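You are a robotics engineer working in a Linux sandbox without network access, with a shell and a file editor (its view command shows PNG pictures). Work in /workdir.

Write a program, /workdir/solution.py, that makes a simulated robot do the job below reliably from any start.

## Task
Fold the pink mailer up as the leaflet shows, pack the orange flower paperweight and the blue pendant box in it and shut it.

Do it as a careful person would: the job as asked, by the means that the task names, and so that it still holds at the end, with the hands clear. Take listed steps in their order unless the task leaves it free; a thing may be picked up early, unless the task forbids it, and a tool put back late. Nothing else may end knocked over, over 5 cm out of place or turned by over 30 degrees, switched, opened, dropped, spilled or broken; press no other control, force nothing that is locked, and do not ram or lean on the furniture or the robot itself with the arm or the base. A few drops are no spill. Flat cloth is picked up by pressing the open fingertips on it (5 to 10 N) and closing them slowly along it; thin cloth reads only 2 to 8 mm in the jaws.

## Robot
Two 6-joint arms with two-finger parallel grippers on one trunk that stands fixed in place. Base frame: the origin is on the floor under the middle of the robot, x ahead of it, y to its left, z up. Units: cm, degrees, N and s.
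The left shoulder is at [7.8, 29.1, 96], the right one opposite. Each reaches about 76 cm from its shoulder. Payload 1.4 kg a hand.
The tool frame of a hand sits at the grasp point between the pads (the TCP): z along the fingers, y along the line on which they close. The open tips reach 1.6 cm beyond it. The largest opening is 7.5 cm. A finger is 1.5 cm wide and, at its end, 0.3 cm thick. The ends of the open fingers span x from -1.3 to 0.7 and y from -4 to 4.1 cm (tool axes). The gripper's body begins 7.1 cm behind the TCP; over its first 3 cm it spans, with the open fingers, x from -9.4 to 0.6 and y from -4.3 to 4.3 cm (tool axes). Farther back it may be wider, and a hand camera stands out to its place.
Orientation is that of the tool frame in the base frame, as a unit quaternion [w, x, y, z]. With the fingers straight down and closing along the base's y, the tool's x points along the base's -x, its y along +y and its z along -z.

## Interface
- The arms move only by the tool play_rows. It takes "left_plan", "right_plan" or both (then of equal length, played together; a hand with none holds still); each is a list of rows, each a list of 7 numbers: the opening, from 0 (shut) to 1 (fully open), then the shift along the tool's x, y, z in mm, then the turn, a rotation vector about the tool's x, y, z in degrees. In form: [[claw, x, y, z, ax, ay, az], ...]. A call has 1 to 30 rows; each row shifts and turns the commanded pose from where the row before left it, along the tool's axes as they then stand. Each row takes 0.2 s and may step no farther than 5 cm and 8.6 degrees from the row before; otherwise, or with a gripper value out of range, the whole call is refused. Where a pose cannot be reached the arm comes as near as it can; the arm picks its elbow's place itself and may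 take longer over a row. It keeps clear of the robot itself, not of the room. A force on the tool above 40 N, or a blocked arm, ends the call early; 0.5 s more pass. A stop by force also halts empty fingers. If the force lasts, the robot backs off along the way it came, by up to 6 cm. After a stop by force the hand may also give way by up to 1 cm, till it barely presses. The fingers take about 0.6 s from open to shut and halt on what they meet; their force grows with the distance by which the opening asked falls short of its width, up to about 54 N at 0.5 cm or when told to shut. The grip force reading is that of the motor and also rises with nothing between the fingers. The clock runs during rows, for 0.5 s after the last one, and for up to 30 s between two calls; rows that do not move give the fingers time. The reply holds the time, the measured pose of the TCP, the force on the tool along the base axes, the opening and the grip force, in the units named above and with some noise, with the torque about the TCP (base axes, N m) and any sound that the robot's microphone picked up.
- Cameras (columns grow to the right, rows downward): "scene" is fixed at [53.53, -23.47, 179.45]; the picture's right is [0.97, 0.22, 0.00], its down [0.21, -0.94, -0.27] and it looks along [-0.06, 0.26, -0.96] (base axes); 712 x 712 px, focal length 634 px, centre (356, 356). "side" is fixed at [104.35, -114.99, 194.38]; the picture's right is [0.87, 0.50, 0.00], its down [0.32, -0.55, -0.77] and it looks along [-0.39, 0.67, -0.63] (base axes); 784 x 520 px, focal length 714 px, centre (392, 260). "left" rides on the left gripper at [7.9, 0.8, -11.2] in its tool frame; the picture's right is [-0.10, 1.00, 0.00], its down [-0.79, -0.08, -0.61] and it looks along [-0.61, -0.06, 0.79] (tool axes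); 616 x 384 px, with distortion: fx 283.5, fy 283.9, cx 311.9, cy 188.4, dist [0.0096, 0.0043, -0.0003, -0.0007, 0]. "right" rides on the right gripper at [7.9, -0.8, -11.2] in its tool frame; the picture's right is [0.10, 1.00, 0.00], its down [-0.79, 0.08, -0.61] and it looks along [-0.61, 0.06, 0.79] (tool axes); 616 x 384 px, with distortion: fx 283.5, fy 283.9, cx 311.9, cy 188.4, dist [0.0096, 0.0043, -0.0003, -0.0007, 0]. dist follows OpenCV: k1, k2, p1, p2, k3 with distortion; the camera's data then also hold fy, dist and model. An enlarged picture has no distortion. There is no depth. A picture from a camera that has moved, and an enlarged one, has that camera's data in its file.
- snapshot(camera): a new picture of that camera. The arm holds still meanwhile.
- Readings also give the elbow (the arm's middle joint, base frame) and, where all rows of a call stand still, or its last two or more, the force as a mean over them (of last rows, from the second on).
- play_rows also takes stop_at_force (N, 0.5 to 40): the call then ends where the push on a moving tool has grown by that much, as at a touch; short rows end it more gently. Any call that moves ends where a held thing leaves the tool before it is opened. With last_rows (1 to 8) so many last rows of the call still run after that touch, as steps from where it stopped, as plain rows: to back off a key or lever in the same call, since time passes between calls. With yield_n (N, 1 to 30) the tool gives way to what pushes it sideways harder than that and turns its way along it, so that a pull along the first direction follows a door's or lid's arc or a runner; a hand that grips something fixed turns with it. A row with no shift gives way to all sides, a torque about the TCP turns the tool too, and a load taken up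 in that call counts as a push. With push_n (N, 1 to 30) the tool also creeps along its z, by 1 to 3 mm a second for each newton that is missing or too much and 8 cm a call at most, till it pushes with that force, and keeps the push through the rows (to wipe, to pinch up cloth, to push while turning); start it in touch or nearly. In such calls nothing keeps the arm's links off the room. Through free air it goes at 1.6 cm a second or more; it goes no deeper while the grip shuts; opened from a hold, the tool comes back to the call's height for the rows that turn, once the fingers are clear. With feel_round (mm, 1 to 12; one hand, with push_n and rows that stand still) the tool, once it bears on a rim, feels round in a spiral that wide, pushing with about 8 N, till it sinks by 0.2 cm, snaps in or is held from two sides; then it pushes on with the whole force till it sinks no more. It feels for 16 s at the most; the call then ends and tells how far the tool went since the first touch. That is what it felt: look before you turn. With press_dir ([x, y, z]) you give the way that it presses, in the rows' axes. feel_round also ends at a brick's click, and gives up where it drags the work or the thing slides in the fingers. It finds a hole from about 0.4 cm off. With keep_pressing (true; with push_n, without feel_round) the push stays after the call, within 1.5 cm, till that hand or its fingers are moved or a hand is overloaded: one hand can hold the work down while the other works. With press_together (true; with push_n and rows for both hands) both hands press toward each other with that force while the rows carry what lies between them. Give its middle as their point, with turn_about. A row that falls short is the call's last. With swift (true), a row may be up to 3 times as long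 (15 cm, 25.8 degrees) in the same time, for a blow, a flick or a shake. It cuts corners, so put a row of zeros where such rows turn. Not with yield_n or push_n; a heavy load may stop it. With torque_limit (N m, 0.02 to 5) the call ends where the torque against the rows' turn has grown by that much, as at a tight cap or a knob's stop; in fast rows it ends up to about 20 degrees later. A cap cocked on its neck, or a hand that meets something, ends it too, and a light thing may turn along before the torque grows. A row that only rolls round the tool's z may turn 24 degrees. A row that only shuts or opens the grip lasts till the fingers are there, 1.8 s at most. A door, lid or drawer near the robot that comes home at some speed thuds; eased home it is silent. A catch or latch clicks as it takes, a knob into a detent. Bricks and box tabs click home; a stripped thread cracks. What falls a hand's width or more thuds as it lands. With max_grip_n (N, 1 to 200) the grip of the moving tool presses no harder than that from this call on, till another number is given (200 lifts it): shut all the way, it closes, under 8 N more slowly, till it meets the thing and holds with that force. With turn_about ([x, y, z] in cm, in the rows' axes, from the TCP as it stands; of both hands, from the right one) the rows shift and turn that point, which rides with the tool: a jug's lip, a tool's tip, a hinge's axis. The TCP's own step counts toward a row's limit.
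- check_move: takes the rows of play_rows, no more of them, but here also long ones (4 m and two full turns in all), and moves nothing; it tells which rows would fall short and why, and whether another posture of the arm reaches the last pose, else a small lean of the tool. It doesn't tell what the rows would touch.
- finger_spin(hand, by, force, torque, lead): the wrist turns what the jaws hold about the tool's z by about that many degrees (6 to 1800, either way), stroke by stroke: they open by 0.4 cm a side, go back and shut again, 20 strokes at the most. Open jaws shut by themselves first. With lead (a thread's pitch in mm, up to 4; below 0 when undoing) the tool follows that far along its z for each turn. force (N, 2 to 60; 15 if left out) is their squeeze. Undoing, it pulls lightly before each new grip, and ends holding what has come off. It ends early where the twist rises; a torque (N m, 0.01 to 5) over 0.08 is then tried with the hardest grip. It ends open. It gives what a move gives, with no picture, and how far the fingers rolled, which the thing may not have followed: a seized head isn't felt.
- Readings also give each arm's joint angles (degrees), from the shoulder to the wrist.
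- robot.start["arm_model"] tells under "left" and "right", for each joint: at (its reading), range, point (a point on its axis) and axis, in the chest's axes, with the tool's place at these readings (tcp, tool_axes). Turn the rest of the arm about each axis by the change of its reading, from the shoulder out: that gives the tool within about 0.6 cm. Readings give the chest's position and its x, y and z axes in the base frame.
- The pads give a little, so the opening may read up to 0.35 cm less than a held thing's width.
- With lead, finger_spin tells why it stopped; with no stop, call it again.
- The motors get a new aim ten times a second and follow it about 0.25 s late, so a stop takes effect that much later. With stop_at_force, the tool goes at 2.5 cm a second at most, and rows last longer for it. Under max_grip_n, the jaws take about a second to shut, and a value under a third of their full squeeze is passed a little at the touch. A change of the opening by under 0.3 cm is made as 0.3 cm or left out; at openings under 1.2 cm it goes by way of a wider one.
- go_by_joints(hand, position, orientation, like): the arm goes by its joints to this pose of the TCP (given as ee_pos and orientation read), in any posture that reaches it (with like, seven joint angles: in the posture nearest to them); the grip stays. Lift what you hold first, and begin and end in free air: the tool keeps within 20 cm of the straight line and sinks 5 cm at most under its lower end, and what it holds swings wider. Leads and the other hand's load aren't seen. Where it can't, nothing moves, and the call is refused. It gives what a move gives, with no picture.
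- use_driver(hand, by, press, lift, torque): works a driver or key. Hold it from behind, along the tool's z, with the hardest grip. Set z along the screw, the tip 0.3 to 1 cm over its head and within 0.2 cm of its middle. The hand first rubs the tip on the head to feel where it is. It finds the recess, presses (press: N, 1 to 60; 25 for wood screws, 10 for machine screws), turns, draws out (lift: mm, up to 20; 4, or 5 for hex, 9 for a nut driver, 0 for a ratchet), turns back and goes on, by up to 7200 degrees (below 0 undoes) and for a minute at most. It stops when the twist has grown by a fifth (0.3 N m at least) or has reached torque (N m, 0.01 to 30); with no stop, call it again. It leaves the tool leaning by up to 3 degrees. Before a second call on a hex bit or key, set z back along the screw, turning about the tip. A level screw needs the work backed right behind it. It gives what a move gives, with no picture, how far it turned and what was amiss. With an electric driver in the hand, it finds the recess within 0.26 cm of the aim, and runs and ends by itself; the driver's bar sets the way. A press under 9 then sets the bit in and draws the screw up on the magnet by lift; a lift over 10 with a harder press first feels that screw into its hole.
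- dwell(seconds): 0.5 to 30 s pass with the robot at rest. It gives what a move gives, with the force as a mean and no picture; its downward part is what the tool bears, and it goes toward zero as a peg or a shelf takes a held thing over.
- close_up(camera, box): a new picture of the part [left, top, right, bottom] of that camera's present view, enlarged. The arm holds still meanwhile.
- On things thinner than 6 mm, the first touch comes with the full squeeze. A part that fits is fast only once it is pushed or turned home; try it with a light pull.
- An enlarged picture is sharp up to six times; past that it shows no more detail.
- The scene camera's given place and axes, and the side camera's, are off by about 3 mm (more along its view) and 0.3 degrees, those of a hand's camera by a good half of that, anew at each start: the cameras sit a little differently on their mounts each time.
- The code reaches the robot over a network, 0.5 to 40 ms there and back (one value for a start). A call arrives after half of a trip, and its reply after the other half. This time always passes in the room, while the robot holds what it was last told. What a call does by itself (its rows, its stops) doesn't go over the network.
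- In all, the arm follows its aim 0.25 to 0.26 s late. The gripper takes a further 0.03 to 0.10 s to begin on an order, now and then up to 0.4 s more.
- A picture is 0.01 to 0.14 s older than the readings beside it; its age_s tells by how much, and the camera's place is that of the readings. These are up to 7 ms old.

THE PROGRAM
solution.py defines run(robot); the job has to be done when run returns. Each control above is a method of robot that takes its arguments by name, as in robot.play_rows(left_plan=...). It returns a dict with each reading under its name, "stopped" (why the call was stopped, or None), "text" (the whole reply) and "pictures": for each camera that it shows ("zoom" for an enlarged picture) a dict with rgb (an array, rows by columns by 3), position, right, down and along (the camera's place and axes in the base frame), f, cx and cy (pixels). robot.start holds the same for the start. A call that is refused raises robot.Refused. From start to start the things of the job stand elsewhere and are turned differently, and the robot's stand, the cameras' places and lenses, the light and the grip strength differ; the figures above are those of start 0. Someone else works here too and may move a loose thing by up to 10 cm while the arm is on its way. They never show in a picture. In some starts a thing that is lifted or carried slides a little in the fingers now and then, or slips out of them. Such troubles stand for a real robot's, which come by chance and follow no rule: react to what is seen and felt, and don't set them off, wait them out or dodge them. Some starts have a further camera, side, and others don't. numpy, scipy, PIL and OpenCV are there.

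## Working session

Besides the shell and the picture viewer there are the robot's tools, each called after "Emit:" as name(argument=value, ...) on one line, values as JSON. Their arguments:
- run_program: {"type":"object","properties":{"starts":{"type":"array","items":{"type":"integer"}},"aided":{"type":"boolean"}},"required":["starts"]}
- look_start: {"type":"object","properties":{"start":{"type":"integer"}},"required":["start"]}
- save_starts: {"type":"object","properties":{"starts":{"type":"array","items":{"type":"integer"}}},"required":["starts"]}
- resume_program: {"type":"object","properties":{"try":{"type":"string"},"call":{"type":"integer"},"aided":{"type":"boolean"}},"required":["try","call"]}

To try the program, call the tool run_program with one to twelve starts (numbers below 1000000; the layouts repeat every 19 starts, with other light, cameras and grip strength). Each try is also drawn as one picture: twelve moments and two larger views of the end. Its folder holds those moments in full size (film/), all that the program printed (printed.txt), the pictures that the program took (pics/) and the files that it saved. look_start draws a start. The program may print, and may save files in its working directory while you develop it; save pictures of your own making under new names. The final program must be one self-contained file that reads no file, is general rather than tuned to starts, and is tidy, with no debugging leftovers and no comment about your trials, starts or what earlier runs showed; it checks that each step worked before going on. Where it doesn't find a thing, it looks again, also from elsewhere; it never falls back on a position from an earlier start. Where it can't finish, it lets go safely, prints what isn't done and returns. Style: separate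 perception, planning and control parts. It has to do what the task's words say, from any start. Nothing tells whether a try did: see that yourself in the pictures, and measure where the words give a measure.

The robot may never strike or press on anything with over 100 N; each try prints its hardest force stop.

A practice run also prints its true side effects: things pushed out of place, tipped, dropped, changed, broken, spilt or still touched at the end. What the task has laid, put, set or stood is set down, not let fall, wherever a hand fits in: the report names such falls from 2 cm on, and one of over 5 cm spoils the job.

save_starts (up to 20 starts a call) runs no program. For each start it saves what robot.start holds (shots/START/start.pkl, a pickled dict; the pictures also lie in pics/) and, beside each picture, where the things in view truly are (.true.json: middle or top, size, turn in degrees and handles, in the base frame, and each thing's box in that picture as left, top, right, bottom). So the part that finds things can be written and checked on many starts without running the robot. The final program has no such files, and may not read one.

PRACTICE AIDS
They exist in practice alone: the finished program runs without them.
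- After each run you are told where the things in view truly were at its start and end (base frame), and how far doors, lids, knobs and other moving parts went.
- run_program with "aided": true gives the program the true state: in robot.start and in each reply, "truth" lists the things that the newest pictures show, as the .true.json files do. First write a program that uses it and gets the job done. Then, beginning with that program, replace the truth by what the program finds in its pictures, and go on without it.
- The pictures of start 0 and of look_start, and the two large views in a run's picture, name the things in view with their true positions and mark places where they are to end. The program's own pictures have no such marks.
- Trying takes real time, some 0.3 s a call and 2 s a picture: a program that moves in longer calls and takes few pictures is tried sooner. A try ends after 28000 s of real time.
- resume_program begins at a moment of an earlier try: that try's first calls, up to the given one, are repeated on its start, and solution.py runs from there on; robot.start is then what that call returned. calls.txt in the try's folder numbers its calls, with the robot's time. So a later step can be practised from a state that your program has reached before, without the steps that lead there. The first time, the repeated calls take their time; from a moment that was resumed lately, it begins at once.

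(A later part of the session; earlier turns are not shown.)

```bash
cd /workdir && cat src/c_plan.py src/e_move.py src/e_order.py
```

```text
# ============================================================================ planning

REST = np.array([-9, -12, 102, 78, 72, -66.0])  # an arm that is out of the way, with its camera on the work
NO_LOAD = np.zeros(6)
FLEX = 0.06  # cm by which a hand sinks, unread, for each newton with which its fingertips press down
EASY, FAIR, RISKY = 35, 60, 120  # costs of plans; from 46 on, some margin is used up


class Stuck(Exception):
    """A step can't be planned or didn't work."""


class Moved(Stuck):
    """A thing isn't where it was seen."""


def hand_attitudes():
    leans = [np.eye(3)]
    for tilt in range(8, 73, 8):
        count = 4 * max(2, round(tilt / 8 + 0.6))
        leans += [turn(np.array([cos(a), sin(a), 0]), tilt) for a in np.arange(count) * 360 / count]
    return np.array([lean @ turn(Z, roll) @ FINGERS_DOWN for lean in leans for roll in range(0, 360, 30)])


ATTITUDES = hand_attitudes()


def tip_reach(R, way, gap=0.0):
    """How far the fingertips' ends stand out from their middle along a way."""
    along = np.abs(way @ R)
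    return 0.55 * along[..., 0] + (0.22 + gap / 2) * along[..., 1]


class Scene:
    """What the arms have to keep clear of."""

    def __init__(self, mailer, things, table=None):
        self.mailer, self.things, self.table = mailer, things, table
        self.misreadings = {hand: Misreading(hand) for hand in SIDE}
        self.misses = []  # the poses in which the jaws have missed an item

    def having(self, mailer):
        scene = copy.copy(self)
        scene.mailer = mailer
        return scene

    def without(self, name):
        scene = copy.copy(self)
        scene.things = {other: block for other, block in self.things.items() if other != name}
        return scene

    def distance(self, points):
        """How far points are from the table, the mailer and the things."""
        things = [block.distance(points) for block in self.things.values()]
        return np.min([points[..., 2] - TABLE, *self.mailer.distances(points).values(), *things], 0)

    def room_for(self, places):
        """How far the mailer, at places (x, y, yaw), would be from the things, and its base from the table's edge."""
        mailer, places = self.mailer, np.asarray(places, float)
        if 30 < mailer.folds["back wall"] < 48:  # the sloping lid gives way upward
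            mailer = mailer.folded({"back wall": 48})
        origins, axes = np.insert(places[..., None, :2], 2, TABLE, -1), transpose(turn(Z, places[..., 2]))
        rim = origins + (rim_points(mailer, slice(None, None, 7))[0] - mailer.origin) @ mailer.axes @ axes
        base = origins + PANELS["base"][3] @ axes
        outside = [block for block in self.things.values() if np.linalg.norm(block.centre - mailer.origin) > WALL_U]
        return np.min([-self.table.distance(base).max(-1)] + [BEAM.distance(rim).min(-1)] + [block.room_beside(rim).min(-1) for block in outside], 0)

    def clearance(self, balls, mailer=None, touching=(), other=None):
        """Spare room of arm postures, in cm beyond what is needed."""
        room, near_tip = trunk_clearance(balls)[..., None], np.minimum(0.12 * FROM_TIP, 1)
        for name, block in self.things.items():
            gaps = block.distance(balls) - RADII - near_tip
            room = np.minimum(room, np.where(FROM_TIP < 8, 9, gaps) if name in touching else gaps)
        gaps = balls[..., 2] - TABLE
        for name, distance in (mailer or self.mailer).distances(balls).items():
            gaps = np.minimum(gaps, np.where(FROM_TIP < 7, 9, distance) if name in touching else distance)
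        gaps = (gaps - RADII) / np.maximum(near_tip, 0.3) - 0.6
        room = np.minimum(room, np.where(FROM_TIP < (2 if touching else 0), 9, gaps)).min(-1)
        return room if other is None else np.minimum(room, arm_clearance(balls, other))


def trunk_clearance(balls):
    shoulders = np.where(np.arange(len(RADII)) < len(UPPER_BALLS) + len(FORE_BALLS), np.inf, LEFT_SHOULDER.distance(np.abs(balls)))
    return (np.min([BEAM.distance(balls), MAST.distance(balls), shoulders], 0) - RADII)[..., 2:].min(-1) - 2


def arm_clearance(balls, other):
    """Spare room between postures of one arm and one or more of the other."""
    other = other.reshape(-1, 3)
    other = np.c_[other, np.resize(RADII, len(other))]
    other = np.float32(other[np.unique(np.round(other / 0.6), axis=0, return_index=True)[1]])
    near, far = np.float32(balls - other[0, :3]).reshape(-1, 3), other[:, :3] - other[0, :3]
    near, far = np.c_[near, (near**2).sum(1), np.ones_like(near[:, 0])], np.c_[-2 * far, np.ones_like(far[:, 0]), (far**2).sum(1)]
    gaps = [(np.sqrt(np.abs(near[first:first + 256] @ far.T)) - other[:, 3]).min(1) for first in range(0, len(near), 256)]
    return (np.concatenate(gaps).reshape(balls.shape[:-1]) - RADII).min(-1) - 1.3


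def tightness(room):
    return np.where(room < 0, 40 - 20 * room, 0) + 1.5 * np.maximum(2 - room, 0) ** 2


class Station:
    """A place that the fingertips have to pass, with what is asked of the hand there.

    place and liking are functions of the hand's attitudes; liking is a cost, about 1 for a fair one.
    load is the push that is planned there, strain the hardest that it may come to.
    """

    def __init__(self, place, liking, gap=0.0, mailer=None, touching=(), load=NO_LOAD, steady=1.0, turned=np.eye(3), attitudes=None):
        self.place = place if callable(place) else lambda R: np.broadcast_to(place, R.shape[:-1])
        self.liking, self.gap, self.mailer, self.touching, self.steady = liking, gap, mailer, touching, steady
        self.load, self.turned, self.attitudes = np.r_[load, 0, 0, 0][:6], turned, attitudes
        self.strain, self.alone = self.load, False  # alone: passed only while the other arm rests

    def straining(self, more):
        station = copy.copy(self)
        station.strain = self.strain + np.r_[more, 0, 0, 0][:6]
        return station


class Course:
    """The attitudes in which one hand can pass a row of stations.

    A soft arm pushes by being sent beyond where it is, so that posture needs room as well as the true one.
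    """

    def __init__(self, scene, hand, stations, attitudes=None, keep=360):
        self.hand, self.stations, self.options = hand, stations, []
        usual = scene.mailer.axes @ ATTITUDES if attitudes is None else attitudes
        for station in stations:
            attitudes = usual if station.attitudes is None else station.attitudes
            R = station.turned @ attitudes
            tips = station.place(R)
            q, spare = inverse(hand, tips, R)
            cost = station.liking(R) + tightness((spare - 7) / 5)
            best = np.argsort(cost)[:keep]
            best = best[cost[best] <= max(35, cost.min())]
            sent = scene.misreadings[hand].reading(tips[best], R[best])
            sent += give(hand, sent, station.strain)
            balls = arm_balls(hand, np.stack([q[best], sent], 1), station.gap)
            flexed = balls[:, 0] + FLEX * min(station.strain[2], 0) * (FROM_TIP > 8)[:, None] * Z
            room = np.minimum(scene.clearance(flexed, station.mailer, station.touching), trunk_clearance(balls[:, 1]) + 0.5)
            cost = cost[best] + tightness(np.minimum(room, (to_limits(sent) - 3) / 2))
            self.options.append((cost, q[best], tips[best], attitudes[best], balls if station.strain.any() else balls[:, :1]))

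    def best(self, other=None, start=None):
        """(cost, poses, spheres) of the best way through, past the other arm's spheres; its worst station counts most."""
        total, trail, before, costs = None, [], None, []
        for station, (cost, q, _, R, balls) in zip(self.stations, self.options):
            if other is not None and not station.alone:
                cost = cost + tightness(arm_clearance(balls, other).min(-1))
            costs.append(cost)
            if total is None:
                total = cost if start is None else cost + np.abs(q - start).max(1) / 120
            else:
                swing = np.degrees(np.arccos(np.clip((np.einsum("aij,bij->ab", R, before[1]) - 1) / 2, -1, 1)))
                jump = np.abs(q[:, None] - before[0]).max(-1)
                step = total + station.steady * (swing / 25 + (swing / 22) ** 2) + 50 * (jump > 70)
                trail.append(step.argmin(1))
                total = cost + step.min(1)
            before = q, R
        picks = [total.argmin()]
        for back in trail[::-1]:
            picks.insert(0, back[picks[0]])
        chosen = [[part[k] for part in option] for option, k in zip(self.options, picks)]
        poses = [Pose(c[2], s.turned @ c[3], s.gap, s.load) for c, s in zip(chosen, self.stations)]
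        return max(cost[k] for cost, k in zip(costs, picks)) + 0.2 * total.min(), poses, np.array([c[4][[0, -1]] for c in chosen])


class Pose:
    """An aim for one hand: fingertips, attitude, opening and the push (N, N cm) to exert."""

    def __init__(self, tip, R, gap, load=NO_LOAD):
        self.tip, self.R, self.gap, self.load = np.array(tip, float), R, gap, np.r_[load, 0, 0, 0][:6]

    def but(self, shift=0.0, gap=None, load=None):
        return Pose(self.tip + shift, self.R, self.gap if gap is None else gap, self.load if load is None else load)

    def turned(self, pivot, T):
        return Pose(pivot + T @ (self.tip - pivot), T @ self.R, self.gap, self.load)

    def distance(self, other):
        return np.linalg.norm(other.tip - self.tip) + np.linalg.norm(rot_log(self.R.T @ other.R)) / 15 + abs(other.gap - self.gap) / 2

    def toward(self, other, share):
        R = self.R @ rot_exp(share * rot_log(self.R.T @ other.R))
        return Pose(self.tip + share * (other.tip - self.tip), R, other.gap, self.load + share * (other.load - self.load))


def finely(poses, step):
    path = poses[:1]
    for a, b in zip(poses, poses[1:]):
        count = int(max(np.linalg.norm(b.tip - a.tip), np.linalg.norm(rot_log(a.R.T @ b.R)) / 25) / step) + 1
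        path += [a.toward(b, (k + 1) / count) for k in range(count)]
    return path


def plan_transit(scene, hand, start, goal, gap, other, cargo=None):
    """Joint angles that lead an arm, with any points that it carries, from one posture to another through free air."""

    def room(q):
        spare = scene.clearance(arm_balls(hand, q, gap), other=other)
        if cargo is None:
            return spare
        tips, R = forward(hand, q)
        return np.minimum(spare, scene.distance(tips[:, None] + cargo @ transpose(R)).min(-1) - 0.6)

    nodes = [start, goal, REST]
    for end in (start, goal):
        tip, R = forward(hand, end)
        home = unit((forward(hand, REST)[0] - tip) * [1, 1, 0])
        for shift in (4 * Z, 10 * Z, 18 * Z, -6 * R[:, 2], 6 * home + 3 * Z, 10 * home + 12 * Z, 5 * X + 6 * Z):
            nodes.append(inverse(hand, tip + shift, R)[0])
    chance = np.random.default_rng(0)
    mix = chance.dirichlet([1, 1, 0.7], 90) @ np.array(nodes[:3])
    nodes = np.r_[nodes, mix + chance.normal(0, [12, 14, 14, 18, 18, 25], mix.shape)]
    spare = room(nodes)
    usable = (spare > 1) & (nodes > JOINT_RANGE[:, 0] + 6).all(1) & (nodes < JOINT_RANGE[:, 1] - 6).all(1) & (nodes[:, 2] > 30)
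    usable[:2] = True
    nodes, spare = nodes[usable], spare[usable]
    length = (np.abs(nodes[:, None] - nodes) * [1.5, 1.5, 1.5, 1, 1, 0.8]).max(-1) + 8
    checked = set()
    for _ in range(250):
        route = shortest_route(length)
        if route is None:
            break
        for a, b in zip(route, route[1:]):
            if (a, b) not in checked:
                checked.add((a, b))
                share = np.linspace(0, 1, int(length[a, b] / 3) + 2)
                ramp = share * length[a, b] / 15
                need = np.minimum(np.minimum(spare[a] - 0.2 + ramp, spare[b] - 0.2 + ramp[::-1]), 1)
                if (room(nodes[a] + share[:, None] * (nodes[b] - nodes[a])) < need).any():
                    length[a, b] = length[b, a] = np.inf
                    break
        else:
            return nodes[route[1:]]
    raise Stuck(f"no free way for the {hand} arm")


def shortest_route(length):
    """The shortest way from node 0 to node 1 of a graph, or None."""
    total, back = length[0].copy(), np.zeros(len(length), int)
    for _ in range(5):
        step = total[:, None] + length
        better = step.min(0) < total
        back, total = np.where(better, step.argmin(0), back), np.minimum(total, step.min(0))
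    route = [1]
    while route[0]:
        route.insert(0, back[route[0]])
    return route if np.isfinite(total[1]) else None


# ============================================================================ planning: looking, moving the mailer, packing

HAND_CAMERA, HAND_SIGHT = np.array([7.9, 0, -11.2]) - TIP, np.array([-0.38, 0, 0.92])  # the sight line passes above the fingers
PRESS_SPOTS = {"base": (0, 0), LID: (0, 15.5), FRONT: (0, -7.7), "left outer wall": (-11.5, 0), "right outer wall": (11.5, 0),
               "left inner wall": (-17, 0), "right inner wall": (17, 0)}
SEATS = {BOX: (-2.9, 0.3), WEIGHT: (3.3, 0.3)}
DRAG_PRESS = 8
CARRYING = 7.2  # the height of a carried thing's foot


def plan_viewpoint(scene, hand, target, distance):
    """A pose from which a hand's camera looks steeply down on a point."""
    place = lambda R: target - R @ (HAND_CAMERA + distance * HAND_SIGHT)
    liking = lambda R: (angle_between(R @ HAND_SIGHT, -Z) / 6) ** 2
    return plan_alone(scene, hand, [Station(place, liking, FULL_GAP)])


def plan_tour(scene, hand, count=7):
    """Poses, as unlike each other as can be, from which a hand's camera sees the flat blank."""
    R = ATTITUDES[angle_between(ATTITUDES @ HAND_SIGHT, -Z) < 48]
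    tips = scene.mailer.at(0, 3) + np.random.default_rng(0).uniform(-5, 5, (len(R), 3)) * [1, 1, 0] - R @ (HAND_CAMERA + 28 * HAND_SIGHT)
    q, spare = inverse(hand, tips, R)
    room = scene.clearance(arm_balls(hand, q, FULL_GAP), other=RESTING[OTHER[hand]])
    q = q[(spare > 9) & (room > 2.5) & (tips[:, 2] > TABLE + 8)]
    postures = [REST]
    while len(postures) <= min(count, len(q)):
        postures.append(q[np.linalg.norm(q[:, None] - postures, axis=-1).min(1).argmax()])
    return [Pose(*forward(hand, posture), FULL_GAP) for posture in sorted(postures[1:], key=lambda posture: -posture[5])]


def stride(a, b):
    """How far the mailer's parts go between two places."""
    return np.linalg.norm((np.asarray(a) - b) * [1, 1, 0.3], axis=-1)


def plan_leg(scene, goal, longest):
    """Places that lead the mailer part of the way to a goal, round the other things."""
    start = scene.mailer.place
    goal = np.r_[goal[:2], start[2] + wrap(goal[2] - start[2])]
    via, chance = (start + goal) / 2, np.random.default_rng(0)
    for spread in ([6, 7, 18], [2, 2, 8]):
        vias = via + np.r_[[[0, 0, 0]], chance.normal(0, spread, (160, 3))]
        paths = np.r_[np.linspace(start, vias, 7)[:-1], np.linspace(vias, goal, 7)]
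        room = scene.room_for(paths)
        need = np.minimum(np.minimum(room[0] + 0.4 * stride(paths, start), room[-1] + 0.4 * stride(paths, goal)), 2)
< truncated lines 301-315 >
... * Z) for point, state in zip(points, states)]
            for hand in SIDE:
                course = Course(scene, hand, stations, keep=200)
                courses[hand].append((course.best(None, REST), course, np.array(spot)))
    pairs = []
    for (left_cost, left_poses, left_balls), _, left_spot in courses["left"]:
        for (right_cost, *_), course, right_spot in courses["right"]:
            span = np.linalg.norm(left_spot - right_spot)
            if span > 14 and (states[2].at(*left_spot) - states[2].at(*right_spot))[1] > 0:
                pairs.append((left_cost + 200 / span, right_cost, left_poses, left_balls, course))
    plans = [Plan(np.inf, "left", [])]
    for cost, right_cost, poses, balls, course in sorted(pairs, key=lambda pair: pair[0] + pair[1]):
        if cost + right_cost < cheapest(plans).cost:
            right_cost, right_poses, _ = course.best(balls, REST)
            plans.append(Plan(cost + right_cost, "left", poses, hold_poses=right_poses))
    return cheapest(plans)


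def plan_shift(scene, places):
    """One hand takes the mailer through places by its front wall."""
    mailer, plans = scene.mailer, []
    for u in (-3, 3):
        hold = pinching(mailer, FRONT, [(u, -8.3)], [])[0]
        stations = hold.stations + [Station(state.on(FRONT, u, -8.3), whichever, CARD, state, (FRONT,), steady=30, turned=turn(Z, state.yaw - mailer.yaw))
                                    for state in map(mailer.put, places[1:])]
        plans += [plan_alone(scene, hand, stations, hold.attitudes) for hand in SIDE]
    return cheapest(plans)


def plan_pull_out(scene):
    """One hand stops the leaflet, whose stand rests on the blank, while the other slides the blank from under it."""
    mailer, leaflet = scene.mailer, scene.things["leaflet"]
    rim, (along, inward, up) = rim_points(mailer, slice(None))[0], leaflet.axes.T
    foot, away = leaflet.centre - leaflet.axes @ (leaflet.half * [0, 1, 1]), -np.cross(Z, along)
    caught = rim[leaflet.distance(rim + Z).argmin()]
    ways = turn(Z, np.arange(-45, 46, 15)) @ away
    places = mailer.place + (max((foot - caught) @ away, 0) + 4) * ways / (ways @ away)[:, None]
    end = places[(np.minimum(scene.without("leaflet").room_for(places), 1.5) + 2 * ways @ away).argmax()]
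    holds = []
    for beside, height in ((0, 4), (0, 9), (6, 6), (-6, 6)):
        point = foot + along * np.clip((caught - foot) @ along + beside, -19, 19) + height * up
        holds.append(Hold([Station(on_face(point, -inward, gap), whichever, touching=("leaflet",), steady=30) for gap in (3, 0.1)], press=0))
    states, plans = [mailer.put(place) for place in np.linspace(mailer.place, end, 3)], []
    for (rank, spot), hand in product(enumerate([(0, 0), (6, 0), (-6, 0), (11.5, 0), (-11.5, 0)]), SIDE):
        stations = [Station(on_face(state.at(*spot, CARD), Z, height), upright(60), PRESS_GAP, state, tuple(PANELS), -press * Z, 30)
                    for state, height, press in [(mailer, 2.5, 0)] + [(state, 0, 2 * DRAG_PRESS) for state in states]]
        plans.append(plan_with_help(scene, hand, stations, holds, LEVEL_JAWS))
        plans[-1].cost, plans[-1].end = plans[-1].cost + 3 * rank, end
        if plans[-1].cost < EASY:
            break
    return cheapest(plans)


def plan_move(scene, goal):
    """The next leg of the mailer's way to a place: by its front wall if that stands and can be reached, else by pressing on it."""
    plans = []
    for longest in (16, 8, 4):
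        places = plan_leg(scene, goal, longest)
        for planner in (plan_shift, plan_drag) if scene.mailer.folds[FRONT] > 60 else (plan_drag,):
            plans.append(planner(scene, places))
            plans[-1].end = places[-1]
            if plans[-1].cost < FAIR:
                return plans[-1]
    return cheapest(plans)


LEANS = np.arange(-60, 61, 4)
BESIDE_FINGERS = ("board", "base", BOX, WEIGHT, *(name for name in PANELS if name.startswith(("left", "right")) and "wing" not in name))


def grasp_options(scene, hand, foot, yaws, gap, short, tips=(0,)):
    """For each lean of the hand, the cheapest way to hold a thing that stands at a place: costs, attitudes and fingertips.

    The jaws close along one of the yaws, so far short of the thing's middle; tips are angles by which it may be out of level.
    """
    tips = np.array(tips, float)[:, None]
    R = turn(Z, yaws) @ turn(X, LEANS[:, None, None] + tips) @ with_jaws(X, -Z)[0]
    points = foot + 0.7 * R[..., 2] - short * unit(R[..., 2] * [1, 1, 0]) + (1.1 + short / 6 + 3 * sin(np.abs(tips)))[..., None] * Z
    cost = (tips / 5) ** 2
    for place in (points, points + (TABLE + CARRYING - foot[2]) * Z):
        q, spare = inverse(hand, place, R)
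        room = scene.clearance(arm_balls(hand, q, gap), None, BESIDE_FINGERS, RESTING[OTHER[hand]])
        cost = cost + tightness((spare - 7) / 5) + tightness(room) + crowding(scene, place, R, gap)
    best = np.arange(len(LEANS)), *np.unravel_index(cost.reshape(len(LEANS), -1).argmin(1), cost.shape[1:])
    return cost[best], R[best], points[best]


def crowding(scene, points, R, gap):
    """The cost of fingers that come down close to an item that they aren't meant for, or just as they did when they missed."""
    fingers = points[..., None, :] + (BOTH_FINGERS[:, :3] + np.sign(BOTH_FINGERS[:, 1:2]) * gap / 2 * Y) @ transpose(R)
    rooms = [(scene.things[name].distance(fingers) - BOTH_FINGERS[:, 3]).min(-1) for name in SEATS if name in scene.things]
    alike = [(np.linalg.norm(points - pose.tip, axis=-1) < 1.5) & ((R * pose.R).sum((-2, -1)) > 2.9) for pose in scene.misses]
    return sum(beyond(-room, -0.9, 0.4) + 20 * (room < 0) for room in rooms) + 20 * sum(alike)


def plan_carry(scene, item, foot, yaws, askew=0):
    """A hand takes an item, with its jaws askew by an angle, and sets it down at a place, turned to one of some yaws."""
    others = scene.without(item.name)
    width = 2 * (item.outline @ [cos(askew), sin(askew)]).max() if askew % 90 == 0 else 2 * item.outline[:, 0].max() / cos(askew) + 0.7
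    both_ways = lambda yaws: np.r_[yaws, np.add(yaws, 180)] + askew
    own, plans = range(0, 180, 20) if item.name == WEIGHT else [item.yaw], []
    for hand, short in product(SIDE, (0, 2.4) if item.name == BOX and askew == 0 else (0,)):
        up = grasp_options(others, hand, item.foot, both_ways(own), FULL_GAP, short)
        down = grasp_options(others, hand, foot, both_ways(yaws), width + 1, short, (0, -7, 7, -14, 14))
        cost = up[0] + down[0] + (LEANS / 25) ** 2 + 5 * short
        take, put = (Pose(points[cost.argmin()], R[cost.argmin()], FULL_GAP) for _, R, points in (up, down))
        raised = lambda pose, place: pose.but((TABLE + CARRYING - place[2]) * Z)
        plans.append(Plan(cost.min(), hand, [raised(take, item.foot), take, raised(put, foot), put]))
    plan = cheapest(plans)
    corners = (item.corners() - plan.poses[1].tip) @ plan.poses[1].R
    plan.item, plan.foot, plan.others = item, foot, others
    plan.is_held = lambda gap: 2 * item.outline[:, 0].max() - 0.9 < gap < width + 0.9
    plan.cargo = np.linspace(corners, np.roll(corners, 2, 0), 5).reshape(-1, 3)
    return plan


def plan_packing(scene, item):
    return plan_carry(scene, item, scene.mailer.at(*SEATS[item.name], CARD), [scene.mailer.yaw])


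def plan_parking(scene, item):
    """Sets an item down on the table where it is easy to take."""
    spots = np.array([(x, y, TABLE) for x in range(30, 53, 3) for y in range(-42, 43, 3)])
    room = np.min([block.distance(spots + Z) for block in scene.things.values()] + [*scene.mailer.distances(spots + Z).values()], 0)
    cost = beyond(-room, -12, 1.5) + beyond(scene.table.distance(spots), -7, 0.5) + np.abs(spots[:, 0] - 43) / 3 + np.linalg.norm(spots - item.foot, axis=1) / 4
    spot = spots[cost.argmin()]
    facing = np.degrees(np.arctan2(spot[1] - np.copysign(30, spot[1]), spot[0])) - 90
    plans = []
    for askew, doubt in ((0, 0), (12, 5), (-12, 5), (24, 15), (-24, 15), (90, 30))[:6 if item.name == BOX else 1]:
        plans.append(plan_carry(scene, item, spot, facing + np.array([-30, 0, 30]), askew))
        plans[-1].cost += doubt
    plan = cheapest(plans)
    turned = plan.poses[3].R @ plan.poses[1].R.T @ item.axes
    parked = Thing(item.name, spot, np.degrees(np.arctan2(turned[1, 0], turned[0, 0])))
    plan.cost = max(plan.cost, plan_packing(scene, parked).cost) + 15
    return plan


# ============================================================================ planning: what comes next, and where

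FLAT_PLACE, TRAY_PLACE, LID_PLACE = (38, 12, -78), (43, 14, -82), (44, 12, -80)  # where the arms reach well
TIPPED = {LID: 34, TUCK: 84}
FRONT_EARS, BACK_EARS = ("left front ear", "right front ear"), ("left back ear", "right back ear")
WINGS = ("left lid wing", "right lid wing")
SHUT = {LID: 91, TUCK: 88, **dict.fromkeys(WINGS, 90)}
SPLAYED = dict.fromkeys(FRONT_EARS, -40)  # by the side flaps, when the front wall is folded far over
RAISED, WELL_RAISED = 10, 21  # the folds from which a fingertip fits under a panel's edge, barely and with ease


class Step:
    """One thing to do to the mailer: its planner, the skill that carries the plan out, and the folds that it should leave."""

    def __init__(self, name, planner, skill, folds, place):
        self.name, self.planner, self.skill, self.folds, self.place = name, planner, skill, folds, place


def find_place(scene, planner, favourite, elsewhere):
    """A free place for the mailer, near a favourite one, at which a step is easy; else the least hard one."""
    places = favourite + np.array([(x, y, yaw) for x in range(-14, 9, 2) for y in range(-36, 16, 3) for yaw in range(-48, 49, 8)])
    room = scene.room_for(places)
    rank = np.linalg.norm((places - favourite) * [1, 0.5, 0.35], axis=1) + beyond(-room, -4, 1.2) + np.where(room < 0.6, np.inf, 0)
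    rank[stride(places, scene.mailer.place) < 5 * elsewhere] = np.inf
    best, least, chance = scene.mailer.place, np.inf, np.random.default_rng(0)
    for count in range(130):
        if least < (EASY + min(count, 10) if count < 50 else FAIR):
            break
        if count % 65 < 25 and np.isfinite(rank.min()):
            place = places[rank.argmin()]
            rank += 8 * np.exp(-(stride(places, place) / 4.5) ** 2)
            rank[(places == place).all(1)] = np.inf
        else:
            nearby = best + chance.normal(0, [1.5, 2, 7], (40, 3))
            place = nearby[np.minimum(scene.room_for(nearby), 0.4).argmax()]
        cost = planner(scene.having(scene.mailer.put(place))).cost + 50 * max(-scene.room_for(place), 0)
        if cost < least:
            best, least = place, cost
    return best


def lift_step(panel, roll):
    return Step(f"raise the edge of the {panel}", lambda scene: plan_lift_edge(scene, panel, roll), "lift_edge", {panel: 16}, FLAT_PLACE)


def front_wall_step(folds, tries):
    name, lift = "fold up the front wall", lift_step(FRONT, 42)
    if folds[FRONT] < (WELL_RAISED if tries[lift.name] < min(2 + tries[name], 5) else RAISED):
        return lift
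    if folds[FRONT] < 83:
        return Step(name, lambda scene: plan_front_wall(scene, 157 + 3 * min(tries[name], 2)), "sweep", {FRONT: 92, **SPLAYED}, FLAT_PLACE)
    return None


def plan_back_ear_lift(scene):
    """Raises the edge of that ear by which the back wall is easier to fold up."""
    plans = []
    for ear in BACK_EARS:
        plans.append(plan_lift_edge(scene, ear, 36))
        plans[-1].cost = max(plans[-1].cost, plan_back_wall(scene.having(scene.mailer.folded({ear: 16})), ear).cost)
    return cheapest(plans)


def back_wall_step(folds, tries, enough=38):
    name, ears = "fold up the back wall", [ear for ear in BACK_EARS if folds[ear] < 55]
    if folds[BACK] > (enough if tries[name] < 3 else 28) or not ears:
        return None
    ear = max(ears, key=folds.get)
    if folds[ear] < RAISED and folds[BACK] < 14:
        return Step("raise the edge of a back ear", plan_back_ear_lift, "lift_edge", dict.fromkeys(BACK_EARS, 8), FLAT_PLACE)
    return Step(name, lambda scene: plan_back_wall(scene, ear), "turn_by_ear", {BACK: 44, ear: 27}, FLAT_PLACE)


def ear_step(folds, tries):
    for side in SIDE:
        if sum(folds[panel] for panel in side_flap(side)) < RAISED:
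            return lift_step(side + " inner wall", 40)
    if tries["fold up the back wall"] < 2 and (step := back_wall_step(folds, tries, 30)):
        return step
    for ear in FRONT_EARS + BACK_EARS[::-1]:
        if folds[ear] < 76:
            name = "fold in the " + ear
            return Step(name, lambda scene: plan_ear(scene, ear, 152 + 4 * min(tries[name], 2)), "sweep", {ear: 89}, TRAY_PLACE)
    return None


def side_step(folds, tries, locked):
    for side in ("right", "left"):
        name, (outer, top, inner) = f"roll in the {side} side", side_flap(side)
        if folds[outer] + folds[top] + folds[inner] < RAISED:
            return lift_step(inner, 40)
        if folds[outer] < 75 or side not in locked and (tries[name] < 2 or folds[top] + folds[inner] < 160):
            return Step(name, lambda scene: plan_side(scene, side), "fold_side", {BACK: 90, **dict(zip(side_flap(side), ROLLED))}, TRAY_PLACE)
    return None


def wing_step(folds, tries):
    for wing in WINGS:
        if folds[wing] < 45:
            return Step("bend the " + wing, lambda scene: plan_turn_wing(scene, wing, 108), "turn_flap", {wing: 62}, LID_PLACE)
        if folds[wing] < 80:
            return Step("fold in the " + wing, lambda scene: plan_squeeze_wing(scene, wing), "squeeze_flap", {wing: 90}, LID_PLACE)
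    return None


def plan_tip_lid(scene):
    """The mailer is hard to move once its lid is tipped, so its place has to do for shutting too."""
    plan = plan_squeeze_tuck_flap(scene, 62)
    plan.cost = max(plan.cost, plan_shut(scene.having(scene.mailer.folded(TIPPED))).cost)
    return plan


def lid_step(folds, tries):
    name = "tip the lid"
    if folds[LID] > 83:
        for flap in (TUCK, *WINGS):
            if folds[flap] < (60 if flap == TUCK else 35):
                raise Stuck(f"the {flap} sticks out")
        if folds[LID] > 88.5 or tries["press the lid home"] == 2:
            return None
        return Step("press the lid home", plan_shut, "shut_lid", SHUT, LID_PLACE)
    if folds[LID] < 20 and folds[TUCK] < 35:
        return Step("bend the tuck flap", lambda scene: plan_turn_tuck_flap(scene, 90), "turn_flap", {TUCK: 49}, LID_PLACE)
    if folds[LID] < 20 and folds[TUCK] < 66:
        return Step("fold in the tuck flap", plan_squeeze_tuck_flap, "squeeze_flap", {TUCK: 78}, LID_PLACE)
    if folds[LID] < 20 or folds[LID] < 60 and (folds[TUCK] < 66 or folds[TUCK] < 76 and tries[name] < 2 + tries["shut the lid"]):
        return Step(name, plan_tip_lid, "squeeze_flap", {**TIPPED, LID: max(folds[LID], TIPPED[LID])}, LID_PLACE)
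    return Step("shut the lid", plan_shut, "shut_lid", SHUT, LID_PLACE)
```

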